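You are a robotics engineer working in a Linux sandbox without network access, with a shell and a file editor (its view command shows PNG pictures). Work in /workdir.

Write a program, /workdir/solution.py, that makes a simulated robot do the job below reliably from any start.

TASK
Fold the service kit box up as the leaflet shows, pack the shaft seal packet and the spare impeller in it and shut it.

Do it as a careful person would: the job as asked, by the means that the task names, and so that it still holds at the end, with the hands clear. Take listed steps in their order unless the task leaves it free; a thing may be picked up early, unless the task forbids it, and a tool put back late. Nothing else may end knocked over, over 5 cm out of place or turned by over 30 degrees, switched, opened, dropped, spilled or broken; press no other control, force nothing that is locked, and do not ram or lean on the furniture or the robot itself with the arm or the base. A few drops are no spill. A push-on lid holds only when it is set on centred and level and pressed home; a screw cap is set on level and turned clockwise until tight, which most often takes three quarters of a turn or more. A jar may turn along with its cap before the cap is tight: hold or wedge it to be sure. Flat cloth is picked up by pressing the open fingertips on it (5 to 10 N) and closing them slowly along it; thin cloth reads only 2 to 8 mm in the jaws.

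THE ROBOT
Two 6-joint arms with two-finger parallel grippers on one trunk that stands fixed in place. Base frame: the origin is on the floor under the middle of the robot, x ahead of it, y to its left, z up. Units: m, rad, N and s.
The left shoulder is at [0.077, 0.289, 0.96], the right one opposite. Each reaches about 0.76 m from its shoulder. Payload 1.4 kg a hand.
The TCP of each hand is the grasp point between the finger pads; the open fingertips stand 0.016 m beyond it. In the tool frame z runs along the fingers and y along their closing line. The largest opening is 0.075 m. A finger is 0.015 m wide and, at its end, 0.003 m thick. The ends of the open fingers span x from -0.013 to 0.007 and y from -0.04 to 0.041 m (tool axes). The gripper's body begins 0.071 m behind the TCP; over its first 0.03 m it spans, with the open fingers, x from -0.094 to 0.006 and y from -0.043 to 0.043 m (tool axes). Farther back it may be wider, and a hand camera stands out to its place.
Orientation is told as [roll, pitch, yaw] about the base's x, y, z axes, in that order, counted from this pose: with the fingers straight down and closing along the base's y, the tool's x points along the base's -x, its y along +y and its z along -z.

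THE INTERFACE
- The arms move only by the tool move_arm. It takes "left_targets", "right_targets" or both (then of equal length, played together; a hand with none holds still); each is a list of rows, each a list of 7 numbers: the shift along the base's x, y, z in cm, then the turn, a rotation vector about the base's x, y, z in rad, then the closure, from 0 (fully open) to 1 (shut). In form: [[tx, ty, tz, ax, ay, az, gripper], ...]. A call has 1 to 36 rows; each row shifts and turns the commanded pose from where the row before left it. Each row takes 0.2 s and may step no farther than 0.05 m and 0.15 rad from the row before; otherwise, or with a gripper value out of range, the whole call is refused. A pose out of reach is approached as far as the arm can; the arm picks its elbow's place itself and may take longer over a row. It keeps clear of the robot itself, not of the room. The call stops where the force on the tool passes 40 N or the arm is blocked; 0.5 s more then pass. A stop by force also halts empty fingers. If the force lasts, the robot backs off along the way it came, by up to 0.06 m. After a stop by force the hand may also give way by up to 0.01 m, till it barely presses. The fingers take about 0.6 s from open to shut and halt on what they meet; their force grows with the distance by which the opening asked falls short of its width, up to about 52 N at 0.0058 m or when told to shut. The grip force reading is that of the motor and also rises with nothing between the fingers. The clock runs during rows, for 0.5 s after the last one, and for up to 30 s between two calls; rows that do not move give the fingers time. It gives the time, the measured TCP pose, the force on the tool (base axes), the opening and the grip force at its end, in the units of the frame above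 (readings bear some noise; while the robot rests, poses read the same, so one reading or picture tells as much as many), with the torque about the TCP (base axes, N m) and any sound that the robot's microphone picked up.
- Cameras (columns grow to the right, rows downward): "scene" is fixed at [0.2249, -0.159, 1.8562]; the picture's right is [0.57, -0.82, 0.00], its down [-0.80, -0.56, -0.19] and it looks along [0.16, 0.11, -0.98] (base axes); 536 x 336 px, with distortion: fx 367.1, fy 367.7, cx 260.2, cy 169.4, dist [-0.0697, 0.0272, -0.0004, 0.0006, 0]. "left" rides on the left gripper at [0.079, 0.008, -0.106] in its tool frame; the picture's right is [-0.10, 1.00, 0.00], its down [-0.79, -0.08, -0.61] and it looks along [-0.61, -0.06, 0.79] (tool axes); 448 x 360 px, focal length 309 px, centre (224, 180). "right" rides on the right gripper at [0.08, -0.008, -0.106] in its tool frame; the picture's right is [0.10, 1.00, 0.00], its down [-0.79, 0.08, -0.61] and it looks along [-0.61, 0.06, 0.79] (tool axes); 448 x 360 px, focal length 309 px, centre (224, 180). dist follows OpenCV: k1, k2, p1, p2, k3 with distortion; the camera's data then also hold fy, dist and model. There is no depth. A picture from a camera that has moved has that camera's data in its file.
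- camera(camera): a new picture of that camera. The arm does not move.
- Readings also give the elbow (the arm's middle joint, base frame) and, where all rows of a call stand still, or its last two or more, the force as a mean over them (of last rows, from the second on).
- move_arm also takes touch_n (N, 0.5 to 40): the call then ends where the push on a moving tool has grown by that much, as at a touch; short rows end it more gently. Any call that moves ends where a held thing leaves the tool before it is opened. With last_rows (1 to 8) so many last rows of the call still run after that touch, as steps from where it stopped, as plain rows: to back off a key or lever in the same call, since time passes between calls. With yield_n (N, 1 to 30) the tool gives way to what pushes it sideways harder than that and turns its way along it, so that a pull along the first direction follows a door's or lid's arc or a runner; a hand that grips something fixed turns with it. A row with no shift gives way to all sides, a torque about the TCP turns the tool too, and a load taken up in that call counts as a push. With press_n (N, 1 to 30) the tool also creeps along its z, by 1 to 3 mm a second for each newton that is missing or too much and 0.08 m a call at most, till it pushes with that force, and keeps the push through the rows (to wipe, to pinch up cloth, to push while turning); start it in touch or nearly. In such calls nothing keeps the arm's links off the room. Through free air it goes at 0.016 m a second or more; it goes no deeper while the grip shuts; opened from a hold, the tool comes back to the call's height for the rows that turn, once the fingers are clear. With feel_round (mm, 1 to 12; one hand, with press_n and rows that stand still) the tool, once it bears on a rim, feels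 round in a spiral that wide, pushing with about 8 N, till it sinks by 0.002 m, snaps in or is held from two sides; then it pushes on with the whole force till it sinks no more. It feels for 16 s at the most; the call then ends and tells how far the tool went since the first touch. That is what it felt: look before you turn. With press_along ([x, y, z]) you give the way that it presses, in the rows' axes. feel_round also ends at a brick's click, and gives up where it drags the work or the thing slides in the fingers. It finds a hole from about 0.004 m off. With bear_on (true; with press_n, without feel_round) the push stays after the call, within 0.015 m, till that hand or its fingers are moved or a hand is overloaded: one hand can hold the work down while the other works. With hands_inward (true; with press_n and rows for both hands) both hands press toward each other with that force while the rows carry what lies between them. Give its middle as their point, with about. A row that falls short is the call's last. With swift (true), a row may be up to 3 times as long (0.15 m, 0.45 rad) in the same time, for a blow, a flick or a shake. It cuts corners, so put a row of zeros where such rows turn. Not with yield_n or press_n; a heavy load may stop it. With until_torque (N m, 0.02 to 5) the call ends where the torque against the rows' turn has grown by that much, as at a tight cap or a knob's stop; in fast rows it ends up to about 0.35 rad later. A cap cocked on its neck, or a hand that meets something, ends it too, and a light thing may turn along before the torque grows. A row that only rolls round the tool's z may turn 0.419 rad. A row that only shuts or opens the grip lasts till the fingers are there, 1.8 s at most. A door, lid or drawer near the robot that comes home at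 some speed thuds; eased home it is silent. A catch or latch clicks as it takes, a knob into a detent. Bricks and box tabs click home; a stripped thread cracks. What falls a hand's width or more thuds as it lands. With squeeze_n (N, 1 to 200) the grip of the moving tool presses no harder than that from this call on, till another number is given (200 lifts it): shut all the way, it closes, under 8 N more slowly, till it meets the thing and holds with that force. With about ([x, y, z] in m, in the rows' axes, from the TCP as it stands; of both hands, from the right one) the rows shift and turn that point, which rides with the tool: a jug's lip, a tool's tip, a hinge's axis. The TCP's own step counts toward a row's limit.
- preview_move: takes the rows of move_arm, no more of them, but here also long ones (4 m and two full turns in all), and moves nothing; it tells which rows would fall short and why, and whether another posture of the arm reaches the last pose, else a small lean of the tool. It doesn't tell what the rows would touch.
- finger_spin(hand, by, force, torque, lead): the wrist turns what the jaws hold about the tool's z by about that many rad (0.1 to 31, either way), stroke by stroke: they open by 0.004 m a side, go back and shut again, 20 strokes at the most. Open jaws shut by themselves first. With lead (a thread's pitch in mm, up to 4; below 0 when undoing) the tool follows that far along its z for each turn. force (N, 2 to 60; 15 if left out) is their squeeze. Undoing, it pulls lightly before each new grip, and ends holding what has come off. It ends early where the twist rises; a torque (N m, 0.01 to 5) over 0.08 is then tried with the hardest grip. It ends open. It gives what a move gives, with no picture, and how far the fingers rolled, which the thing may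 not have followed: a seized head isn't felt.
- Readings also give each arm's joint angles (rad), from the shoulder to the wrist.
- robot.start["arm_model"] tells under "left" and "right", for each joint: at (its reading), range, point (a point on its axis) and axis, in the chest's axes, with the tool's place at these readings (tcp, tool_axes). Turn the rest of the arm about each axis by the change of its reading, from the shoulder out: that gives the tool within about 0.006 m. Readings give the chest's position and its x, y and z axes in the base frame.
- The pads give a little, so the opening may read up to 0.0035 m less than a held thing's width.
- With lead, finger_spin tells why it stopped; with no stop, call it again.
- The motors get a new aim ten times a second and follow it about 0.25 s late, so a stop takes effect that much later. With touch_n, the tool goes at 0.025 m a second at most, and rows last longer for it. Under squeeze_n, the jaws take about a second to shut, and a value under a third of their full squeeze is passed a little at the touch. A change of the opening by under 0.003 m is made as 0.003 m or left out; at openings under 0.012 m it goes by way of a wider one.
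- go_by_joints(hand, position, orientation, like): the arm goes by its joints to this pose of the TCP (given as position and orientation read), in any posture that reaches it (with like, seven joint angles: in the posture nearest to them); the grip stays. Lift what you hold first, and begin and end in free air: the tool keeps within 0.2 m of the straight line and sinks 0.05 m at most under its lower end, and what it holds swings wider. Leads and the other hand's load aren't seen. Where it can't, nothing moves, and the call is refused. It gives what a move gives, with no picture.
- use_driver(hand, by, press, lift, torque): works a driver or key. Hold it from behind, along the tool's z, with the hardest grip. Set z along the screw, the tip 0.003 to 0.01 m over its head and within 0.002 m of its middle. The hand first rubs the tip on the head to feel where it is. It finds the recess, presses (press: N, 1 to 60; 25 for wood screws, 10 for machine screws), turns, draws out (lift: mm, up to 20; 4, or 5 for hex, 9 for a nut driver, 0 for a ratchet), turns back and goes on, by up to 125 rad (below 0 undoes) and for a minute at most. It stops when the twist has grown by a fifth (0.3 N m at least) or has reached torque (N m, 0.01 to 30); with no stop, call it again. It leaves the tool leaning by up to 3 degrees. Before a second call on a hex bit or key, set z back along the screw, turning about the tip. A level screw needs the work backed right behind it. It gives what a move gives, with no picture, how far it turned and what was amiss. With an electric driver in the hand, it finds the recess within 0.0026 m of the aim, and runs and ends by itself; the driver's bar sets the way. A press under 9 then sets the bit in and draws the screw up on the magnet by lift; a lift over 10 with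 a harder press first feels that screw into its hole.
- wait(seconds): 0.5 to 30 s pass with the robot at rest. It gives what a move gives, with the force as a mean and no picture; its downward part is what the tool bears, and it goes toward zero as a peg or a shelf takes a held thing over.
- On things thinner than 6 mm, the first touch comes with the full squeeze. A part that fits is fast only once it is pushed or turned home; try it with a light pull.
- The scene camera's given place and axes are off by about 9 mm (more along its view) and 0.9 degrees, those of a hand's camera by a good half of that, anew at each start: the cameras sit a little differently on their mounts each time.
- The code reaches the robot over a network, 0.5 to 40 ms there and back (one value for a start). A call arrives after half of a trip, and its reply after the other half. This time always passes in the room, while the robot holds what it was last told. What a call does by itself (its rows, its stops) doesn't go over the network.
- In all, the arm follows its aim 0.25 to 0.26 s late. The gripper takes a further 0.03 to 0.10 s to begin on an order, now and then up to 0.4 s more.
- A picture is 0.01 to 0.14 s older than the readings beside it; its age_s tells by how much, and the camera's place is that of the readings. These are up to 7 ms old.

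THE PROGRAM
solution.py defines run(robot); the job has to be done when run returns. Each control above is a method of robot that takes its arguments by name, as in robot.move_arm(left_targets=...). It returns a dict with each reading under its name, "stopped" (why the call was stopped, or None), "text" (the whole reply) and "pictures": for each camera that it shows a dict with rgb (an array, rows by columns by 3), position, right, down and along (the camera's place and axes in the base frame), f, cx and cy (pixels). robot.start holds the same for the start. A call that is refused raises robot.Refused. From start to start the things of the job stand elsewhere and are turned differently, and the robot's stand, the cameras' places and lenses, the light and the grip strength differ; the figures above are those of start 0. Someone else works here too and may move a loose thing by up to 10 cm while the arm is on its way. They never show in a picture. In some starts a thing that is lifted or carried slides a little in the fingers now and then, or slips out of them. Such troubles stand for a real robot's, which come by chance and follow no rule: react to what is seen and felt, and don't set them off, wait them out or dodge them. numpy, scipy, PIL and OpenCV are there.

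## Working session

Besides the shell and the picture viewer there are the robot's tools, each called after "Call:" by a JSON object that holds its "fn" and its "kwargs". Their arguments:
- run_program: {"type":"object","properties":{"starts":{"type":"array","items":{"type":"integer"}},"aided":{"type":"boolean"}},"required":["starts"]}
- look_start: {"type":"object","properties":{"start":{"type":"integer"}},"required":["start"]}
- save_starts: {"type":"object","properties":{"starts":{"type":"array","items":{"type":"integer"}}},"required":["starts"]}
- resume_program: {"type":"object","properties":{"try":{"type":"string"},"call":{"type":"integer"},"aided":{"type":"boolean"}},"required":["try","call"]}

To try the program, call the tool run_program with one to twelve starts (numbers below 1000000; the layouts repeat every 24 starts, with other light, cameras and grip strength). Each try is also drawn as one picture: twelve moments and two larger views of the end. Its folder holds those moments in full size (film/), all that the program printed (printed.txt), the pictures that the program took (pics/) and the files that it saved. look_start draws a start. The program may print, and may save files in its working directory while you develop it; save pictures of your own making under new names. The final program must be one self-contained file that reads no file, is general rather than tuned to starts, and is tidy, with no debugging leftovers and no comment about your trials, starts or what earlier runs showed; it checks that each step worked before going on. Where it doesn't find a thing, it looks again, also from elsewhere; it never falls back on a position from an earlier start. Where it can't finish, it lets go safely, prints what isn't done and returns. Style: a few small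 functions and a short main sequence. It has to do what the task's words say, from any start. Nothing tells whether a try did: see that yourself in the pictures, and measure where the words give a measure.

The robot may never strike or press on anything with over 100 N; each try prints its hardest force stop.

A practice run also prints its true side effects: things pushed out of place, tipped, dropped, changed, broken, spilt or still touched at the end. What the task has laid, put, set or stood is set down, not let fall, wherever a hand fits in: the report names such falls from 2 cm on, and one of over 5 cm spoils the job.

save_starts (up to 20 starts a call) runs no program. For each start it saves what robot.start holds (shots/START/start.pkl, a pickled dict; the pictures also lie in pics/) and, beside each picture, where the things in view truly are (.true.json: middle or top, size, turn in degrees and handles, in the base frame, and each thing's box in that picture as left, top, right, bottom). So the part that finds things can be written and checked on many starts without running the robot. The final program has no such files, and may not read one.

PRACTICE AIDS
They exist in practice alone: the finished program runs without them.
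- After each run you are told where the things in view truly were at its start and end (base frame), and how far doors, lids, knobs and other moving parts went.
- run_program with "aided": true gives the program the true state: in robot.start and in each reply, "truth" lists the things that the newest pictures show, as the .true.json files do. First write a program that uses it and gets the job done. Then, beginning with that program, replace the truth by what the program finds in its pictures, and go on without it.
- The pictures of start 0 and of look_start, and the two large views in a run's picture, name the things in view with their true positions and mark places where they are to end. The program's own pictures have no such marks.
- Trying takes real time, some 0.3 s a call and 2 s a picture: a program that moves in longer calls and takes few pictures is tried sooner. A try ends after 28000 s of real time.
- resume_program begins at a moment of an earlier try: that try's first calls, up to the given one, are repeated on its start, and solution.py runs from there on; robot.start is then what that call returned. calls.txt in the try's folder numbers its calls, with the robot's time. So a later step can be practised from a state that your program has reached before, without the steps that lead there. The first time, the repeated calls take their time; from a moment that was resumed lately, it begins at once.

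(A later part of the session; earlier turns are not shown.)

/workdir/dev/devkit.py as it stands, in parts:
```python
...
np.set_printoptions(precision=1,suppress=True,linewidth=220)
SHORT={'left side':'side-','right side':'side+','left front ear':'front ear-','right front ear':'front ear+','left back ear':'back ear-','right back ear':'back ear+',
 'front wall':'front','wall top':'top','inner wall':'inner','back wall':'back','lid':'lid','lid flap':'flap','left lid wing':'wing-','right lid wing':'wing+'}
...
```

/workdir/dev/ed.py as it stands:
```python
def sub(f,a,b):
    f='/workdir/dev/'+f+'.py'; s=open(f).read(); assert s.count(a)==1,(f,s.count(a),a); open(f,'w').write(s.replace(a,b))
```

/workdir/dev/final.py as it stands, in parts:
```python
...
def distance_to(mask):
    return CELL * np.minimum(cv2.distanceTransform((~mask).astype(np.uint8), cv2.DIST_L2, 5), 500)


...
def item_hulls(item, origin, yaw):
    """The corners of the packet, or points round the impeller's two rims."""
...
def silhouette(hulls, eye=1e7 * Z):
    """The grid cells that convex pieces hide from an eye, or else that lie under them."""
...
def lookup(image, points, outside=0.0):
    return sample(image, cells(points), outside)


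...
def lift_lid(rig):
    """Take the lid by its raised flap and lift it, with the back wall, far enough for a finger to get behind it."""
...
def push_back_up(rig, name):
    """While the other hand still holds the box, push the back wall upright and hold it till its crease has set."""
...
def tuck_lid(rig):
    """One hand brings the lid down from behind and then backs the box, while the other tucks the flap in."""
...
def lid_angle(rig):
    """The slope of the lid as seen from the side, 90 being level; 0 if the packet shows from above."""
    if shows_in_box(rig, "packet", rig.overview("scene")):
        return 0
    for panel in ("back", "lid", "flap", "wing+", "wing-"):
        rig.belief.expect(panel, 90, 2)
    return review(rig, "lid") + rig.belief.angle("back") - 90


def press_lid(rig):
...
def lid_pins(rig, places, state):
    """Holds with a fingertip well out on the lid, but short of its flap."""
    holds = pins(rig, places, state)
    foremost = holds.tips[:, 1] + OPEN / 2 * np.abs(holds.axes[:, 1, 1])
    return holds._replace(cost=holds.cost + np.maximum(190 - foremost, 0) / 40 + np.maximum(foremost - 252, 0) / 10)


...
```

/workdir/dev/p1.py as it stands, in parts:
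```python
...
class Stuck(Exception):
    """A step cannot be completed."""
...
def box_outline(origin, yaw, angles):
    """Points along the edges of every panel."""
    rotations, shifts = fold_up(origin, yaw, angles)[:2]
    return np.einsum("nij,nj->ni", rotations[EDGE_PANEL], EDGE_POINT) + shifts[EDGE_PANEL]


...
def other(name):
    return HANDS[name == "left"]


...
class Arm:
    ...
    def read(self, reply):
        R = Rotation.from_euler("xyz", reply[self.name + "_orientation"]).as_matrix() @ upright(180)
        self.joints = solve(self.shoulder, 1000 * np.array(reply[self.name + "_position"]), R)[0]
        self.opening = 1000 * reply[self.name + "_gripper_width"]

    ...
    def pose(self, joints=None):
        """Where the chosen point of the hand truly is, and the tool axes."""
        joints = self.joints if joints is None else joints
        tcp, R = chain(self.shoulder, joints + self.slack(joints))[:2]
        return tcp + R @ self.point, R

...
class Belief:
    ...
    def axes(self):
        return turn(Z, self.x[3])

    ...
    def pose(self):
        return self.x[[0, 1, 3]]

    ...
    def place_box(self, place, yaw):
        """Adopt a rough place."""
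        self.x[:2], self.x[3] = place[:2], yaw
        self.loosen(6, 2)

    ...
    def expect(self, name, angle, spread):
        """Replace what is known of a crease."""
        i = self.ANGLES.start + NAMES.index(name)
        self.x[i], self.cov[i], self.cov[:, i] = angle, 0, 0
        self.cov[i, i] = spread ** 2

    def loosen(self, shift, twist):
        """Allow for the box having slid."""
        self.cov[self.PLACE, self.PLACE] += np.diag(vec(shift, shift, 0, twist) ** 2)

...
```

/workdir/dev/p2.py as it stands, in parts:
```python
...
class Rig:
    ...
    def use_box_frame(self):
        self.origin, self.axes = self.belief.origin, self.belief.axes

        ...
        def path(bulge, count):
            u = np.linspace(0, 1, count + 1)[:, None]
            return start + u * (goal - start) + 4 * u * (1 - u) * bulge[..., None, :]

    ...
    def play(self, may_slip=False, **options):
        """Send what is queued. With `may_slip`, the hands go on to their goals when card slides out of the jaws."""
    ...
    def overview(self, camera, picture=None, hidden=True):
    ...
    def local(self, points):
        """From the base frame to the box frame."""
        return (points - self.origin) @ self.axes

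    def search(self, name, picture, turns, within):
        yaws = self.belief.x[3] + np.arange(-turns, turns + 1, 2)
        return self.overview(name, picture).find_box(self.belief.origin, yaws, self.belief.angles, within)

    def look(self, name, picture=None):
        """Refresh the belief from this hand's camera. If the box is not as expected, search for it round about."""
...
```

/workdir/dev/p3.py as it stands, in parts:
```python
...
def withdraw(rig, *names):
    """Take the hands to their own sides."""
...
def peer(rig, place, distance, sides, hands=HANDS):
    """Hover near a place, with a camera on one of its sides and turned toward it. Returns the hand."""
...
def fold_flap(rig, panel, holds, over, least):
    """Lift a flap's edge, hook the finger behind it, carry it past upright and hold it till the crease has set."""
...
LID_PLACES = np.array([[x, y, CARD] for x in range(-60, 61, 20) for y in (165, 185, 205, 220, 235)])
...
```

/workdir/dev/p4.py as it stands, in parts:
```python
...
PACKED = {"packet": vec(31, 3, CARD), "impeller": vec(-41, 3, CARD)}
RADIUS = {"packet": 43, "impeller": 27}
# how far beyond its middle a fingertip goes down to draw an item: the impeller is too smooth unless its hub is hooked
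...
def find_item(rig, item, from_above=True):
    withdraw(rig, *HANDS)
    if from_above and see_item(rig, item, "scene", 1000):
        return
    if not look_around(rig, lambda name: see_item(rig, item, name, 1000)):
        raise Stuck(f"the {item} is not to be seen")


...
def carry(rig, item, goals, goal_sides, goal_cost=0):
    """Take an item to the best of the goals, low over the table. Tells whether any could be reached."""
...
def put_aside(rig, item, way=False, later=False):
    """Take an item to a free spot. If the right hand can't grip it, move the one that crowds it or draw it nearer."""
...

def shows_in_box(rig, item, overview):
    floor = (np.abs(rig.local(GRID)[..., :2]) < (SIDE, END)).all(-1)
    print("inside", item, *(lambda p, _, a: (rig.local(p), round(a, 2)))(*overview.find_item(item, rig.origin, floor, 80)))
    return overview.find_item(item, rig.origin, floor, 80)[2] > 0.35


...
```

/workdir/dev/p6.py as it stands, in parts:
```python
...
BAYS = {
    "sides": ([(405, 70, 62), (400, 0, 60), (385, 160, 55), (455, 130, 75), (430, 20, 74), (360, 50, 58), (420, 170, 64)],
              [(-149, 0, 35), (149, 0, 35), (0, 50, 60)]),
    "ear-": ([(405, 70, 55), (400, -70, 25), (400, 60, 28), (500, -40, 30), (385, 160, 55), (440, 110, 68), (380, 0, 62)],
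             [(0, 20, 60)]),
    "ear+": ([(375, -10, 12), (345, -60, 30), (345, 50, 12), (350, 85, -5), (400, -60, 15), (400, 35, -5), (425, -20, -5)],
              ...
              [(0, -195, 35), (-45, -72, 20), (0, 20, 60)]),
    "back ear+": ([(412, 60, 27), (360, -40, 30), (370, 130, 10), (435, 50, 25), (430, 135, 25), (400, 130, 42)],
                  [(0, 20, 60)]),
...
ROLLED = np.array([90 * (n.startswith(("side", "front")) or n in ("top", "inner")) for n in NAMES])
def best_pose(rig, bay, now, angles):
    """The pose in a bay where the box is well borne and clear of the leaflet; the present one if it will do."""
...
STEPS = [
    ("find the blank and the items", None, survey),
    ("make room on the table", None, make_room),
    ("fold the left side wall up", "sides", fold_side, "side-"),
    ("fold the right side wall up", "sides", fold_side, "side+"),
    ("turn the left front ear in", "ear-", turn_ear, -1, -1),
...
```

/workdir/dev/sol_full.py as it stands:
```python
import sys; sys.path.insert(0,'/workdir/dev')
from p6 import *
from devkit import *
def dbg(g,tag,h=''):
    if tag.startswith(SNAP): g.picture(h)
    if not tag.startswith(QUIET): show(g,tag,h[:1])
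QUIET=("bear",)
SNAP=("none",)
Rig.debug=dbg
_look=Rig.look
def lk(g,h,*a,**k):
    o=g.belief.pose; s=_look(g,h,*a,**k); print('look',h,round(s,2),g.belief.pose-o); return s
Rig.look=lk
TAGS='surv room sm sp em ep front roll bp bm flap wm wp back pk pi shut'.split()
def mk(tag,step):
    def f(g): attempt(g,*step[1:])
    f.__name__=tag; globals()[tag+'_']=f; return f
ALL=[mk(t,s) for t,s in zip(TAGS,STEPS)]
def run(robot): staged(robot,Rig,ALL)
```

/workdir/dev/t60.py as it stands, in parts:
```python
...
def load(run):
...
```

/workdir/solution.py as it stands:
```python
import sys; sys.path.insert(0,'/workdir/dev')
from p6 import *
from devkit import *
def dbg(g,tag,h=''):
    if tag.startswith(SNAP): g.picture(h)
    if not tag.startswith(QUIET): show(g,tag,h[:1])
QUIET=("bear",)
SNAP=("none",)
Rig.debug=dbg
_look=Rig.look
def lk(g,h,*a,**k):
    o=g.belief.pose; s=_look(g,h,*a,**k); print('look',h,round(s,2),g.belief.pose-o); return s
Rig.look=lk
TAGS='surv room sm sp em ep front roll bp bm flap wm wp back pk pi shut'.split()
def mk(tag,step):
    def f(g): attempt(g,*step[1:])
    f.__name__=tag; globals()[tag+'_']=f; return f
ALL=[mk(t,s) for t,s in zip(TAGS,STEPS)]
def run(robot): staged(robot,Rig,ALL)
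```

View /workdir/dev/out/m.png

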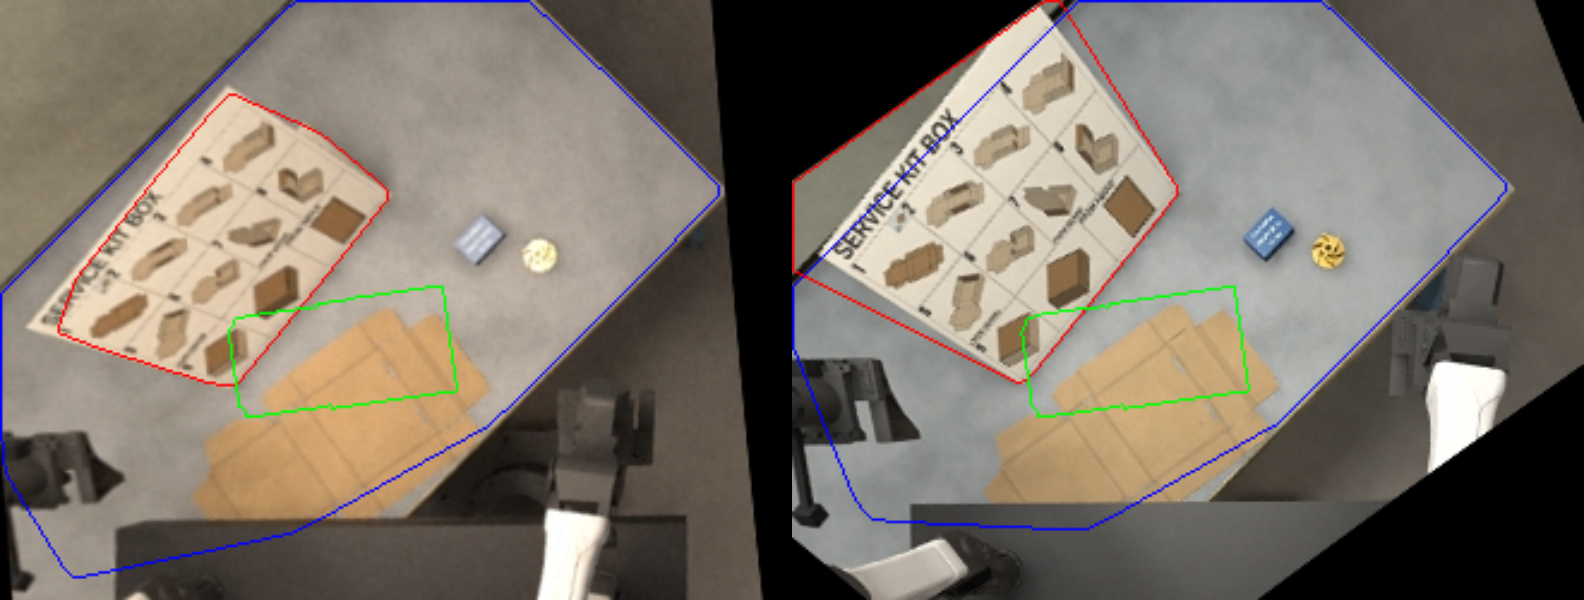

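```bash
cd /workdir; nproc; cat > dev/t65.py <<'E'
import sys,pickle,numpy as np,io,contextlib,re
sys.path.insert(0,'/workdir/dev')
import p3,p5
from p6 import *
from multiprocessing import Pool
class Done(Exception): pass
def job(pose):
    rig,_,T,n=pickle.load(open(f'/workdir/dev/ck/{sys.argv[1]}_wp.pkl','rb'))
    rig.belief.place_box(vec(*pose[:2],742),pose[2]); rig.use_box_frame(); rig.retries=0
    got={}
    def stop(rig,name,holds,j): got['n']=other(name); got['h']=holds.tips[j]; raise Done
    p3.take_hold=stop
    out=io.StringIO()
    def tr(*a,**k): raise Done
    rig.travel=tr
    with contextlib.redirect_stdout(out):
        with suppress(Done): lift_lid(rig)
        rig.belief.expect('back',20,8)
        with suppress(Done): push_back_up(rig,got['n'])
    s=out.getvalue(); rig.belief.expect('back',0,8)
    lf=lookup(rig.leaflet_distance,box_outline(vec(*pose[:2],TABLE),pose[2],rig.belief.angles),999).min()
    dep=lookup(rig.table_depth,rig.origin+np.array([[-86,0,0],[0,0,0],[-86,-76,0]])@rig.axes.T)
    return f"{pose} share {re.findall(r'share (\S+)',s)} {got['n']} {got['h']} push {s.split(chr(10))[-2]} leaf {lf:.0f} dep {dep.round()}"
poses=[(422,48,8)]+[(x,y,w) for w in (5,15,25) for x,y in ((380,-10),(400,-20),(385,-50),(415,-50),(400,-80),(430,-80),(420,-110))]
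with Pool(3) as p:
    for r in p.imap(job,poses): print(r,flush=True)
E
time python dev/t65.py 127_start1211
```

```text
2
(422, 48, 8) share ['-0.73'] left [-86.5 -28.8  26.5] push left -0.07 (-35, 180, -24, -20) leaf 0 dep [109. 187.  81.]
(380, -10, 5) share ['0.65'] left [-86.5 -28.8  26.5] push left 0.91 (0, 180, -6, -20) leaf 0 dep [ 46. 123.  14.]
(400, -20, 5) share ['0.61'] left [-86.5 -28.8  26.5] push left 0.82 (-35, 180, 0, -20) leaf 0 dep [ 59. 134.  21.]
(385, -50, 5) share ['0.68'] left [-86.5 -28.8  26.5] push left 0.94 (0, 180, 0, -20) leaf 20 dep [ 31. 104. -11.]
(415, -50, 5) share ['0.62'] left [-86.5 -28.8  26.5] push left 0.9 (0, 180, -6, -20) leaf 2 dep [ 57. 127.  13.]
(400, -80, 5) share ['-0.13'] left [ 86.5 -28.8  26.5] push left 0.93 (0, 180, 0, -27) leaf 33 dep [ 27.  95. -21.]
(430, -80, 5) share ['-0.3'] left [-86.5 -28.8  26.5] push left 0.93 (0, 180, 0, -20) leaf 15 dep [ 49. 116.   3.]
(420, -110, 5) share ['-1.18'] left [-86.5  -9.6  26.5] push left 0.93 (0, 180, 0, -27) leaf 43 dep [ 23.  88. -28.]
(380, -10, 15) share ['0.36'] left [-86.5 -28.8  26.5] push left 0.93 (0, 180, 0, -27) leaf 20 dep [ 41. 123.  16.]
(400, -20, 15) share ['0.06'] left [-86.5 -28.8  26.5] push left 0.92 (0, 180, 0, -20) leaf 13 dep [ 53. 134.  26.]
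(385, -50, 15) share ['-0.59'] left [ 86.5 -28.8  26.5] push left 0.92 (0, 180, 0, -27) leaf 46 dep [ 27. 104.  -9.]
(415, -50, 15) share ['-0.67'] left [-86.5 -28.8  26.5] push left 0.92 (0, 180, 0, -27) leaf 26 dep [ 50. 127.  16.]
(400, -80, 15) share ['-1.29'] left [ 86.5 -28.8  26.5] push left 0.91 (0, 180, 0, -27) leaf 59 dep [ 19.  95. -19.]
(430, -80, 15) share ['-1.27'] left [-86.5 -28.8  26.5] push left 0.92 (0, 180, 0, -27) leaf 40 dep [ 42. 116.   5.]
(420, -110, 15) share ['-1.97'] left [-86.5  -9.6  26.5] push left 0.91 (0, 180, 0, -27) leaf 70 dep [ 15.  88. -26.]
(380, -10, 25) share ['-0.83'] left [-86.5 -28.8  26.5] push left 0.9 (0, 180, 0, -27) leaf 51 dep [ 38. 123.  25.]
(400, -20, 25) share ['-0.96'] left [-86.5 -28.8  26.5] push left 0.9 (0, 180, 0, -27) leaf 46 dep [ 51. 134.  32.]
(385, -50, 25) share ['-1.02'] left [-86.5 -28.8  26.5] push left 0.89 (0, 180, 0, -27) leaf 79 dep [ 23. 104.  -3.]
(415, -50, 25) share ['-1.0'] left [-86.5 -28.8  26.5] push left 0.9 (0, 180, 0, -27) leaf 59 dep [ 44. 127.  21.]
(400, -80, 25) share ['-2.05'] left [-86.5 -28.8  26.5] push left 0.89 (0, 180, 0, -27) leaf 92 dep [ 15.  95. -14.]
(430, -80, 25) share ['-1.73'] left [-86.5 -28.8  26.5] push left 0.89 (0, 180, 0, -27) leaf 73 dep [ 37. 116.  11.]
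(420, -110, 25) share ['-3.24'] left [-86.5  -9.6  26.5] push left 0.89 (0, 180, 0, -27) leaf 103 dep [  8.  88. -21.]
real	0m2.259s
user	0m4.220s
sys	0m0.080s
```

```bash
cd /workdir; sed -i 's/^poses=.*/poses=[(x,y,w) for w in (0,8,16) for x in (345,365,385) for y in (20,-10,-35,-60)]/' dev/t65.py; python dev/t65.py 127_start1211
```

```text
(345, 20, 0) share ['0.7'] left [-86.5 -28.8  26.5] push left 0.71 (-35, 180, -12, -20) leaf 0 dep [ 33. 106.  -5.]
(345, -10, 0) share ['0.82'] left [ 86.5 -28.8  26.5] push left 0.92 (0, 180, -6, -20) leaf 5 dep [ 20.  93. -20.]
(345, -35, 0) share ['0.93'] left [ 86.5 -28.8  26.5] push left 0.94 (0, 180, 0, -20) leaf 22 dep [  7.  81. -31.]
(345, -60, 0) share ['0.71'] left [ 86.5 -28.8  26.5] push left 0.94 (0, 180, 0, -27) leaf 42 dep [ -6.  68. -49.]
(365, 20, 0) share ['0.31'] left [-86.5 -28.8  26.5] push left 0.71 (-35, 180, -12, -20) leaf 0 dep [ 51. 124.  14.]
(365, -10, 0) share ['0.82'] left [-86.5 -28.8  26.5] push left 0.83 (0, 180, -12, -20) leaf 0 dep [ 36. 110.  -1.]
(365, -35, 0) share ['0.93'] left [ 86.5 -28.8  26.5] push left 0.95 (0, 180, 0, -20) leaf 11 dep [ 25.  98. -17.]
(365, -60, 0) share ['0.72'] left [ 86.5 -28.8  26.5] push left 0.94 (0, 180, 0, -27) leaf 29 dep [ 12.  82. -34.]
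(385, 20, 0) share ['-0.29'] left [-86.5 -28.8  26.5] push left 0.44 (-35, 180, -18, -20) leaf 0 dep [ 69. 142.  31.]
(385, -10, 0) share ['0.6'] left [-86.5 -28.8  26.5] push left 0.8 (-35, 180, -6, -20) leaf 0 dep [ 53. 127.  18.]
(385, -35, 0) share ['0.83'] left [-86.5 -28.8  26.5] push left 0.91 (0, 180, -6, -20) leaf 0 dep [ 42. 114.  -3.]
(385, -60, 0) share ['0.74'] left [-86.5 -28.8  26.5] push left 0.94 (0, 180, 0, -20) leaf 17 dep [ 29.  98. -18.]
(345, 20, 8) share ['0.7'] left [-86.5 -28.8  26.5] push left 0.91 (0, 180, -6, -20) leaf 0 dep [ 29. 106.   1.]
(345, -10, 8) share ['0.63'] left [ 86.5 -28.8  26.5] push left 0.93 (0, 180, 0, -20) leaf 22 dep [ 13.  93. -15.]
(345, -35, 8) share ['0.48'] left [ 86.5 -28.8  26.5] push left 0.93 (0, 180, 0, -27) leaf 40 dep [  4.  81. -31.]
(345, -60, 8) share ['0.06'] left [ 86.5 -28.8  26.5] push left 0.92 (0, 180, 0, -27) leaf 60 dep [-13.  68. -47.]
(365, 20, 8) share ['0.56'] left [-86.5 -28.8  26.5] push left 0.82 (0, 180, -12, -20) leaf 0 dep [ 46. 124.  19.]
(365, -10, 8) share ['0.65'] left [-86.5 -28.8  26.5] push left 0.94 (0, 180, 0, -20) leaf 8 dep [ 31. 110.   4.]
(365, -35, 8) share ['0.58'] left [ 86.5 -28.8  26.5] push left 0.93 (0, 180, 0, -27) leaf 28 dep [ 20.  98. -17.]
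(365, -60, 8) share ['0.02'] left [ 86.5 -28.8  26.5] push left 0.93 (0, 180, 0, -27) leaf 46 dep [  8.  82. -32.]
(385, 20, 8) share ['0.59'] left [-86.5 -28.8  26.5] push left 0.79 (-35, 180, -6, -20) leaf 0 dep [ 63. 142.  37.]
(385, -10, 8) share ['0.73'] left [-86.5 -28.8  26.5] push left 0.9 (0, 180, -6, -20) leaf 0 dep [ 49. 127.  18.]
(385, -35, 8) share ['0.64'] left [-86.5 -28.8  26.5] push left 0.93 (0, 180, 0, -20) leaf 15 dep [ 36. 114.   1.]
(385, -60, 8) share ['0.05'] left [ 86.5 -28.8  26.5] push left 0.93 (0, 180, 0, -27) leaf 34 dep [ 25.  98. -18.]
(345, 20, 16) share ['0.15'] left [-86.5 -28.8  26.5] push left 0.93 (0, 180, 0, -27) leaf 21 dep [ 25. 106.   8.]
(345, -10, 16) share ['-0.27'] left [ 86.5 -28.8  26.5] push left 0.92 (0, 180, 0, -27) leaf 44 dep [ 11.  93. -11.]
(345, -35, 16) share ['-0.6'] left [ 86.5 -28.8  26.5] push left 0.91 (0, 180, 0, -27) leaf 62 dep [ -3.  81. -28.]
(345, -60, 16) share ['-1.04'] left [ 86.5 -28.8  26.5] push left 0.91 (0, 180, 0, -27) leaf 82 dep [-16.  68. -43.]
(365, 20, 16) share ['0.43'] left [-86.5 -28.8  26.5] push left 0.93 (0, 180, 0, -20) leaf 9 dep [ 42. 124.  26.]
(365, -10, 16) share ['-0.1'] left [-86.5 -28.8  26.5] push left 0.92 (0, 180, 0, -27) leaf 31 dep [ 28. 110.   6.]
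(365, -35, 16) share ['-0.35'] left [ 86.5 -28.8  26.5] push left 0.92 (0, 180, 0, -27) leaf 50 dep [ 15.  98. -12.]
(365, -60, 16) share ['-0.83'] left [ 86.5 -28.8  26.5] push left 0.91 (0, 180, 0, -27) leaf 69 dep [  5.  82. -29.]
(385, 20, 16) share ['0.11'] left [-86.5 -28.8  26.5] push left 0.9 (0, 180, -6, -20) leaf 0 dep [ 59. 142.  41.]
(385, -10, 16) share ['0.23'] left [-86.5 -28.8  26.5] push left 0.92 (0, 180, 0, -27) leaf 19 dep [ 45. 127.  20.]
(385, -35, 16) share ['-0.33'] left [-86.5 -28.8  26.5] push left 0.92 (0, 180, 0, -27) leaf 37 dep [ 33. 114.   5.]
(385, -60, 16) share ['-0.95'] left [ 86.5 -28.8  26.5] push left 0.91 (0, 180, 0, -27) leaf 57 dep [ 22.  98. -15.]
```

```bash
cd /workdir/dev; cat > e130.py <<'E'
from ed import sub
sub('p6',"rig.leaflet_distance = distance_to(rig.leaflet)","rig.leaflet_distance = distance_to(rig.leaflet) - distance_to(~rig.leaflet)")
sub('p6',"""    "back": ([(422, 48, 8), (400, 130, 5), (455, 50, 8), (450, 130, 20), (440, -30, 0), (400, 30, 3), (435, 85, 15)],
""","""    "back": ([(422, 48, 8), (400, 130, 5), (455, 50, 8), (450, 130, 20), (440, -30, 0), (360, -40, 7), (435, 85, 15),
              (365, -60, 0)],
""")
# one-sided correction
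sub('p3','''# where a point of the hand is to be, the tool axes, the jaws' opening, that point, the way it pushes, and its force
Station = namedtuple("Station", "place axes opening point normal force")''','''# where a point of the hand is to be, the tool axes, the jaws' opening, that point, the way it pushes, its force,
# and the way in which it would slip off the card
Station = namedtuple("Station", "place axes opening point normal force edgeward", defaults=[0 * Z])''')
sub('p3','''            error = (s.place - rig.at(name)[0]) * (k > 0)
''','''            error = (s.place - rig.at(name)[0]) * (k > 0)
            error -= max(error @ s.edgeward, 0) * s.edgeward
''')
sub('p3','''                                push * T @ (Z - np.interp(angle, (35, 70), (1, 0)) * out)))''','''                                push * T @ (Z - np.interp(angle, (35, 70), (1, 0)) * out), (angle > 70) * T @ out))''')
# lid's flap
sub('p5','''flap = rig.belief.angle("flap") + np.interp(back, (0, 56), (5, -10))''','''flap = np.clip(rig.belief.angle("flap"), 66, 76) + np.interp(back, (0, 56), (5, -10))''')
sub('p5','''0 if k else 50, TIP''','''0 if k else 66, TIP''')
# lid: felt height
sub('p5','''    """One hand brings the lid down from behind and then backs the box, while the other tucks the flap in."""''','''    """One hand brings the lid down from behind and then backs the box, while the other tucks the flap in.

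    Returns the height to which the lid's front could be pressed.
    """''')
sub('p5','''    rig.debug("pressed", front)
    rig.to(rear, backing.place + 20 * Y, force=0 * Z)
    withdraw(rig, rear, front)
''','''    rig.debug("pressed", front)
    height = rig.at(front)[0][2]
    rig.to(rear, backing.place + 20 * Y, force=0 * Z)
    withdraw(rig, rear, front)
    return height
''')
sub('p5','''def press_lid(rig):
''','''def press_lid(rig):
    """Press on the lid's front, and return the height to which it goes."""
''')
sub('p5','''    rig.play()
    withdraw(rig, HANDS[hand])
''','''    rig.play()
    height = rig.at(HANDS[hand])[0][2]
    withdraw(rig, HANDS[hand])
    return height
''')
sub('p5','''    tuck_lid(rig)
    for _ in range(3):
        angle = lid_angle(rig)
        if angle > 85:
''','''    height = tuck_lid(rig)
    for _ in range(3):
        angle = lid_angle(rig)
        if angle > 85 and height < 58:
''')
sub('p5','''        press_lid(rig)
    raise''','''        height = press_lid(rig)
    raise''')
# packing
sub('p4','''"packet": vec(31, 3, CARD), "impeller": vec(-41, 3, CARD)''','''"packet": vec(29, 3, CARD), "impeller": vec(-43, 3, CARD)''')
E
python e130.py; grep -h ' pressed' ../runs/12[0-7]_*/log.txt | cut -c1-70 | awk '{print $3}' | tr '\n' ' '; cat > t66.py <<'E'
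"leaflet clearance and table support of the chosen pose in every bay"
import sys,pickle,glob,re,numpy as np
from p6 import *
seen={}
for f in sorted(glob.glob('/workdir/dev/ck/1[12]*_surv.pkl')): seen[int(re.search(r'start(\d+)',f)[1])%24]=f
for k in sorted(seen):
    rig=pickle.load(open(seen[k],'rb'))[0]
    if rig.leaflet.any(): rig.leaflet_distance=distance_to(rig.leaflet)-distance_to(~rig.leaflet)
    now=rig.belief.pose; o=[]; bays=list(BAYS)
    for i,b in enumerate(bays):
        ang=ROLLED*(i>bays.index('front'))
        for n,j in (('flap',5),('wing-',6),('wing+',7)):
            if i>j: ang[NAMES.index(n)]=75 if n=='flap' else 95
        if i>4: ang[[NAMES.index('back ear+'),NAMES.index('back ear-')]]=88
        if b=='lid': ang[NAMES.index('back')]=41
        new=best_pose(rig,b,now,ang)
        way=min(lookup(rig.leaflet_distance,box_outline(vec(*p[:2],TABLE),p[2],ang),999).min() for p in np.linspace(now,new,8)[1:]); now=new
        o.append(f'{way:4.0f}'+(str(new.round().astype(int)) if b=='back' else ''))
    print(f'{k:2d}',*o)
E
python t66.py
```

```text
r:-4,-33,48 r:2,-23,82 r:1,-22,79 r:1,-22,79 r:0,-23,80 r:0,-23,79 r:-0,-33,50 r:1,-30,50 r:-3,-31,47 r:1,-30,49 r:0,-31,49 r:1,-35,48 r:1,-31,49 r:3,-29,50 r:0,-30,49 r:1,-29,50 r:-1,-33,49 r:2,-29,49 r:3,-30,50 r:-0,-32,48 r:2,-29,51 r:2,-29,50 r:1,-28,49 r:-2,-30,49 r:1,-28,61 r:1,-28,66 r:4,-30,49  0   51   51   62   64   74   74   75   79   64[407  41  12]   76
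 1   30  161  140   96   96   96  102  140   74[422  49   8]  107
 2   38   87   95  124  187  111   34   42  103[422  49   8]  188
 3  146  146  134   89   89   89   95  134   71[422  49   8]  106
 4  110  117  101   67   67   67   70   95   65[408  28  11]  102
 5   49  103  104   67   67   67   72  105   62[409  36  11]   96
 6  159  171  196  227  227  227  228  235  193[422  49   8]  216
 7   21   93  107  119  178  113   68   75  123[422  49   8]  188
 8   89  198  203  185  185  185  186  200  166[422  49   8]  202
 9   91   91   82   65   65   65   66   83   61[399  20  10]   90
10   48   59   84   84   99   99   66   74   65[422  49   8]   86
11   38   43   66   66   66   63   30   30   31[361 -38   7]   61
12  122  122  129   88   88   88   94  131   65[422  49   8]   97
13  140  140   84   68   68   68   71   94   66[399  20  10]  103
14  160  160  168  128  128  128  132  159  103[422  49   8]  135
15   67  127  127  136  202  135   54   60  127[422  49   8]  198
16  112  115   96   65   65   65   69   99   66[404  34  11]   92
17   90   90  108  141  142  142  144  155  105[422  49   8]  123
18   61  111   91   61   61   61   60   68   62[404  38  13]   88
19   83  106  110  121  186  130   39   48  112[422  49   8]  184
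20   46  102  116  172  231  168  101  115  207[436  51   9]  227
21   71  110  132  149  150  150  151  162  118[422  49   8]  126
22  122  137  145  116  116  116  120  151   98[422  49   8]  134
23   74   85   99  111  169  124   62   63  107[422  49   8]  178
```

```bash
cd /workdir/dev; python - <<'E'
s=open('p4.py').read()
i=s.index('def shows_in_box')
s=s[:i]+'''def find_in_box(rig, item, overview):
    """The item's place and yaw if it shows on the box's floor, else None."""
    floor = (np.abs(rig.local(GRID)[..., :2]) < (SIDE, END)).all(-1)
    place, yaw, agrees = overview.find_item(item, rig.origin, floor, 80)
    print("inside", item, rig.local(place), round(agrees, 2), round(yaw - rig.belief.x[3]))
    return (place, yaw) if agrees > 0.35 else None


def lies_in_box(rig, item):
    name = peer(rig, PACKED[item] + 112 * Z, 20, (0, 150, 180, 210))
    picture = rig.picture(name)
    rig.belief.loosen(3, 1)
    rig.look(name, picture)
    pose = find_in_box(rig, item, rig.overview(name, picture))
    withdraw(rig, name, other(name))
    rig.items[item] = pose or rig.items[item]
    return pose is not None


def in_the_way(rig, item):
    """Whether an item in the box lies where the lid's wings and flap, the back wall or the other item are to go."""
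    corners, (least, most) = rig.local(item_hulls(item, *rig.items[item])[0])[:, :2], BERTH[item]
    return np.any((corners < least) | (corners > most))


def pack(rig, item):
    """Set an item down at its place in the box, and once more if it has slid off that place."""
    inside = rig.retries and lies_in_box(rig, item)
    for _ in range(6):
        if inside and (rig.retries > 4 or not in_the_way(rig, item)):
            break
        if carry(rig, item, PACKED[item][None], (0, 180)):
            inside = lies_in_box(rig, item)
        elif not inside:
            put_aside(rig, item, silhouette(item_hulls(item, *rig.items[item])))
    if not inside:
        raise Stuck(f"the {item} is not in the box")
    del rig.items[item]
'''
s=s.replace('''RADIUS = {''','''BERTH = {"packet": ((-14, -55), (76, 66)), "impeller": ((-77, -55), (77, 66))}
RADIUS = {''')
open('p4.py','w').write(s)
from ed import sub
sub('p5','if shows_in_box(rig, "packet"','if find_in_box(rig, "packet"')
E
grep -n shows_in_box p?.py; cat > sol_test.py <<'E'
import sys; sys.path.insert(0,'/workdir/dev')
from sol_full import *
import p4,p6,os
K=int(os.getcwd().split('start')[-1]) if 'start' in os.getcwd() else 0
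_carry=p4.carry; done=set()
def carry2(rig,item,goals,*a):
    if np.linalg.norm(goals[0])<60 and item not in done and K%3==(item=='impeller'):
        r=_carry(rig,item,goals+(17 if item=='packet' else -15)*X,*a)
        if r: done.add(item); print('TEST off place')
        return r
    return _carry(rig,item,goals,*a)
p4.carry=carry2
if K%3==2:
    def low(rig):
        fold_flap(rig,"flap",lid_pins(rig,LID_PLACES,{"flap":135}),104,40); print('TEST low flap')
    STEPS[10]=STEPS[10][:2]+(low,)
    ALL[10]=mk('flap',STEPS[10])
E
cp sol_full.py ../solution.py; cd ..; python dev/dry.py 127_start1216_back pk pi shut 2>&1 | tail -12 | cut -c1-200; cp dev/sol_test.py solution.py; python -c "import solution"
```

```text
carry packet left 1.12 [ 1.2 -0.   1. ] [ 1.7 -0.1 -9.8] [30.2  3.   4. ] [-9.8  0.  -1.7]
carry packet left 1.12 [ 1.2 -0.   1. ] [ 1.7 -0.1 -9.8] [30.2  3.   4. ] [-9.8  0.  -1.7]
peer left 0.99 [150   0]
== pk 1.6 137 [ 607. -155.]
carry impeller right 0.73 [ 196.  -176.6    2.5] [ 4.1  1.1 -9.1] [-39.7   3.    5.5] [-9.1  0.  -4.2]
carry impeller right 0.73 [ 196.  -176.6    2.5] [ 4.1  1.1 -9.1] [-39.7   3.    5.5] [-9.1  0.  -4.2]
peer right 0.98 [210   0]
== pi 0.3 23
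left 0.95 (0, 180, 0)
right 0.96 (0, 0, 0)
peer right 0.95 [195.   0.]
coarse 90.0 == shut 0.5 85
```

Call:
{"fn": "run_program", "kwargs": {"starts": [1218,1219,1220,1221,1222,1223,1235,1240,1224,1226,1228,1231], "aided": true}}

```text
start 1218: the program ran to its end; ended at 1434 s after 735 calls; force stops 0; side effects: none; picture: runs/130_start1218/film.png
truly, at the start (base frame, m): service kit box middle [0.305, 0.233, 0.741], turned 27.0 degrees; shaft seal packet middle [0.545, 0.174, 0.749], turned -173.0 degrees; service kit box inside top [0.304, 0.234, 0.743], turned 27.0 degrees; spare impeller middle [0.567, -0.144, 0.748], turned 110.0 degrees; service kit box back wall middle [0.257, 0.324, 0.741], turned to -0.0 degrees (shut 90.0, open 0.0); service kit box right side middle [0.405, 0.285, 0.741], turned to -0.0 degrees (shut 90.0, open 0.0); service kit box front wall middle [0.352, 0.141, 0.741], turned to -0.0 degrees (shut 90.0, open 0.0); service kit box left side middle [0.204, 0.18, 0.741], turned to -0.0 degrees (shut 90.0, open 0.0); service kit box right back ear middle [0.358, 0.376, 0.741], turned to 0.0 degrees (shut 90.0, open 0.0); service kit box wall top middle [0.366, 0.114, 0.741], turned to -0.0 degrees (shut 90.0, open 0.0); service kit box left back ear middle [0.157, 0.272, 0.741], turned to 0.0 degrees (shut 90.0, open 0.0); service kit box right front ear middle [0.452, 0.194, 0.741], turned to -0.0 degrees (shut 90.0, open 0.0); service kit box left front ear middle [0.252, 0.09, 0.741], turned to -0.0 degrees (shut 90.0, open 0.0); service kit box inner wall middle [0.38, 0.088, 0.741], turned to -0.0 degrees (shut 90.0, open 0.0); service kit box lid middle [0.212, 0.411, 0.741], turned to 0.0 degrees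 (shut 90.0, open 0.0); service kit box right lid wing middle [0.301, 0.461, 0.741], turned to 0.0 degrees (shut 90.0, open 0.0)
truly, at the end (base frame, m): leaflet middle [0.445, 0.536, 0.873], turned -51.0 degrees; service kit box wall top middle [0.42, -0.048, 0.795], turned to 87.1 degrees (shut 90.0, open 0.0); service kit box front wall middle [0.421, -0.051, 0.768], turned to 89.5 degrees (shut 90.0, open 0.0); service kit box lid flap middle [0.418, -0.04, 0.767], turned to 85.5 degrees (shut 90.0, open 0.0); service kit box left side middle [0.321, 0.008, 0.768], turned to 89.8 degrees (shut 90.0, open 0.0); service kit box back wall middle [0.392, 0.101, 0.768], turned to 87.7 degrees (shut 90.0, open 0.0); service kit box lid middle [0.405, 0.031, 0.792], turned to 94.3 degrees (shut 90.0, open 0.0)
truly, parts that move: service kit box back wall turns from 90 (shut) to 0 (open) degrees: -0 at the start, -2.4 to 90.5 on the way, 87.7 at the end; service kit box right side turns from 90 (shut) to 0 (open) degrees: -0 at the start, -0 to 152.4 on the way, 89.7 at the end; service kit box front wall turns from 90 (shut) to 0 (open) degrees: -0 at the start, -0 to 90.5 on the way, 89.5 at the end; service kit box left side turns from 90 (shut) to 0 (open) degrees: -0 at the start, -0 to 152 on the way, 89.8 at the end; service kit box right back ear turns from 90 (shut) to 0 (open) degrees: 0 at the start, -49.5 to 147.3 on the way, 89.5 at the end; service kit box wall top turns from 90 (shut) to 0 (open) degrees: -0 at the start, -0.2 to 98.4 on the way, 87.1 at the end; service kit box left back ear turns from 90 (shut) to 0 (open) degrees: 0 at the start, -48.6 to 147.6 on the way, 89.5 at the end; service kit box right front ear turns from 90 (shut)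 to 0 (open) degrees: -0 at the start, -49.6 to 147.2 on the way, 89.6 at the end

start 1219: the program ran to its end; ended at 1362 s after 698 calls; force stops 0; side effects: none; picture: runs/130_start1219/film.png
truly, at the start (base frame, m): service kit box middle [0.474, 0.18, 0.741], turned 24.0 degrees; shaft seal packet middle [0.583, -0.138, 0.749], turned 127.0 degrees; service kit box inside top [0.473, 0.182, 0.743], turned 24.0 degrees; spare impeller middle [0.444, -0.216, 0.748], turned 172.0 degrees; service kit box lid flap middle [0.355, 0.45, 0.741], turned to 0.0 degrees (shut 90.0, open 0.0); service kit box lid middle [0.392, 0.364, 0.741], turned to 0.0 degrees (shut 90.0, open 0.0); service kit box left lid wing middle [0.298, 0.326, 0.741], turned to 0.0 degrees (shut 90.0, open 0.0); service kit box right lid wing middle [0.485, 0.409, 0.741], turned to 0.0 degrees (shut 90.0, open 0.0); service kit box back wall middle [0.432, 0.275, 0.741], turned to -0.0 degrees (shut 90.0, open 0.0); service kit box left back ear middle [0.329, 0.228, 0.741], turned to 0.0 degrees (shut 90.0, open 0.0); service kit box right back ear middle [0.536, 0.32, 0.741], turned to 0.0 degrees (shut 90.0, open 0.0)
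truly, at the end (base frame, m): service kit box middle [0.417, 0.045, 0.741], turned 7.0 degrees; shaft seal packet middle [0.446, 0.052, 0.752], turned -177.0 degrees; service kit box inside top [0.417, 0.047, 0.743], turned 7.0 degrees; spare impeller middle [0.373, 0.045, 0.751], turned 157.0 degrees; service kit box wall top middle [0.426, -0.028, 0.795], turned to 86.1 degrees (shut 90.0, open 0.0); service kit box front wall middle [0.426, -0.031, 0.768], turned to 89.5 degrees (shut 90.0, open 0.0); service kit box left back ear middle [0.352, 0.111, 0.768], turned to 89.5 degrees (shut 90.0, open 0.0); service kit box inner wall middle [0.425, -0.024, 0.769], turned to 93.1 degrees (shut 90.0, open 0.0); service kit box lid flap middle [0.425, -0.02, 0.773], turned to 87.5 degrees (shut 90.0, open 0.0); service kit box back wall middle [0.408, 0.122, 0.768], turned to 87.6 degrees (shut 90.0, open 0.0); service kit box right front ear middle [0.483, -0.021, 0.768], turned to 89.6 degrees (shut 90.0, open 0.0); service kit box left side middle [0.331, 0.035, 0.768], turned to 90.3 degrees (shut 90.0, open 0.0); service kit box right back ear middle [0.466, 0.124, 0.768], turned to 89.5 degrees (shut 90.0, open 0.0); service kit box lid middle [0.416, 0.052, 0.795], turned to 92.2 degrees (shut 90.0, open 0.0)
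truly, parts that move: service kit box lid flap turns from 90 (shut) to 0 (open) degrees: 0 at the start, 0 to 126.5 on the way, 87.5 at the end; service kit box lid turns from 90 (shut) to 0 (open) degrees: 0 at the start, -0.6 to 92.2 on the way, 92.2 at the end; service kit box left lid wing turns from 90 (shut) to 0 (open) degrees: 0 at the start, 0 to 162.3 on the way, 93.8 at the end; service kit box right lid wing turns from 90 (shut) to 0 (open) degrees: 0 at the start, 0 to 156.8 on the way, 90.9 at the end; service kit box back wall turns from 90 (shut) to 0 (open) degrees: -0 at the start, -1.2 to 90.5 on the way, 87.6 at the end; service kit box left back ear turns from 90 (shut) to 0 (open) degrees: 0 at the start, -56.5 to 147.5 on the way, 89.5 at the end; service kit box right back ear turns from 90 (shut) to 0 (open) degrees: 0 at the start, -46.4 to 146.8 on the way, 89.5 at the end; service kit box left side turns from 90 (shut) to 0 (open) degrees: -0 at the start, -0 to 154.3 on the way, 90.3 at the end

start 1220: the program ran to its end; ended at 1341 s after 685 calls; force stops 0; side effects: none; picture: runs/130_start1220/film.png
truly, at the start (base frame, m): service kit box middle [0.52, 0.179, 0.741], turned 33.0 degrees; shaft seal packet middle [0.563, -0.173, 0.749], turned 131.0 degrees; service kit box inside top [0.519, 0.18, 0.743], turned 33.0 degrees; spare impeller middle [0.408, -0.087, 0.748], turned 178.0 degrees; service kit box left back ear middle [0.369, 0.202, 0.741], turned to 0.0 degrees (shut 90.0, open 0.0); service kit box left lid wing middle [0.322, 0.293, 0.741], turned to 0.0 degrees (shut 90.0, open 0.0); service kit box left side middle [0.426, 0.116, 0.741], turned to -0.0 degrees (shut 90.0, open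 0.0); service kit box back wall middle [0.463, 0.265, 0.741], turned to -0.0 degrees (shut 90.0, open 0.0); service kit box lid middle [0.41, 0.347, 0.741], turned to -0.0 degrees (shut 90.0, open 0.0); service kit box lid flap middle [0.358, 0.425, 0.741], turned to 0.0 degrees (shut 90.0, open 0.0); service kit box left front ear middle [0.482, 0.031, 0.741], turned to -0.0 degrees (shut 90.0, open 0.0); service kit box right back ear middle [0.558, 0.326, 0.741], turned to 0.0 degrees (shut 90.0, open 0.0); service kit box right lid wing middle [0.493, 0.406, 0.741], turned to 0.0 degrees (shut 90.0, open 0.0); service kit box front wall middle [0.577, 0.092, 0.741], turned to -0.0 degrees (shut 90.0, open 0.0); service kit box right side middle [0.615, 0.241, 0.741], turned to -0.0 degrees (shut 90.0, open 0.0); service kit box wall top middle [0.593, 0.067, 0.741], turned to -0.0 degrees (shut 90.0, open 0.0)
truly, at the end (base frame, m): service kit box middle [0.43, 0.045, 0.741], turned 8.0 degrees; shaft seal packet middle [0.458, 0.051, 0.752], turned -168.0 degrees; service kit box inside top [0.43, 0.046, 0.743], turned 8.0 degrees; spare impeller middle [0.388, 0.04, 0.751], turned 162.0 degrees; service kit box wall top middle [0.44, -0.028, 0.795], turned to 84.4 degrees (shut 90.0, open 0.0); service kit box front wall middle [0.441, -0.031, 0.768], turned to 89.5 degrees (shut 90.0, open 0.0); service kit box left back ear middle [0.363, 0.109, 0.768], turned to 89.5 degrees (shut 90.0, open 0.0); service kit box inner wall middle [0.44, -0.024, 0.769], turned to 94.7 degrees (shut 90.0, open 0.0); service kit box lid flap middle [0.439, -0.02, 0.766], turned to 85.0 degrees (shut 90.0, open 0.0); service kit box back wall middle [0.419, 0.122, 0.768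], turned to 87.8 degrees (shut 90.0, open 0.0); service kit box left side middle [0.344, 0.033, 0.768], turned to 90.5 degrees (shut 90.0, open 0.0); service kit box right front ear middle [0.497, -0.02, 0.768], turned to 89.6 degrees (shut 90.0, open 0.0); service kit box left lid wing middle [0.349, 0.038, 0.771], turned to 91.8 degrees (shut 90.0, open 0.0); service kit box right back ear middle [0.476, 0.125, 0.768], turned to 89.5 degrees (shut 90.0, open 0.0); service kit box lid middle [0.429, 0.052, 0.791], turned to 94.8 degrees (shut 90.0, open 0.0)
truly, parts that move: service kit box left back ear turns from 90 (shut) to 0 (open) degrees: 0 at the start, -60.6 to 147.5 on the way, 89.5 at the end; service kit box left lid wing turns from 90 (shut) to 0 (open) degrees: 0 at the start, 0 to 158.3 on the way, 91.8 at the end; service kit box left side turns from 90 (shut) to 0 (open) degrees: -0 at the start, -0.1 to 155.6 on the way, 90.5 at the end; service kit box back wall turns from 90 (shut) to 0 (open) degrees: -0 at the start, -1.3 to 90.5 on the way, 87.8 at the end; service kit box lid turns from 90 (shut) to 0 (open) degrees: -0 at the start, -0.6 to 94.8 on the way, 94.8 at the end; service kit box lid flap turns from 90 (shut) to 0 (open) degrees: 0 at the start, 0 to 106.2 on the way, 85 at the end; service kit box left front ear turns from 90 (shut) to 0 (open) degrees: -0 at the start, -60.6 to 148.1 on the way, 89.6 at the end; service kit box right back ear turns from 90 (shut) to 0 (open) degrees: 0 at the start, -71 to 147.3 on the way, 89.5 at the end

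start 1221: the program ran to its end; ended at 1307 s after 666 calls; force stops 0; side effects: none; picture: runs/130_start1221/film.png
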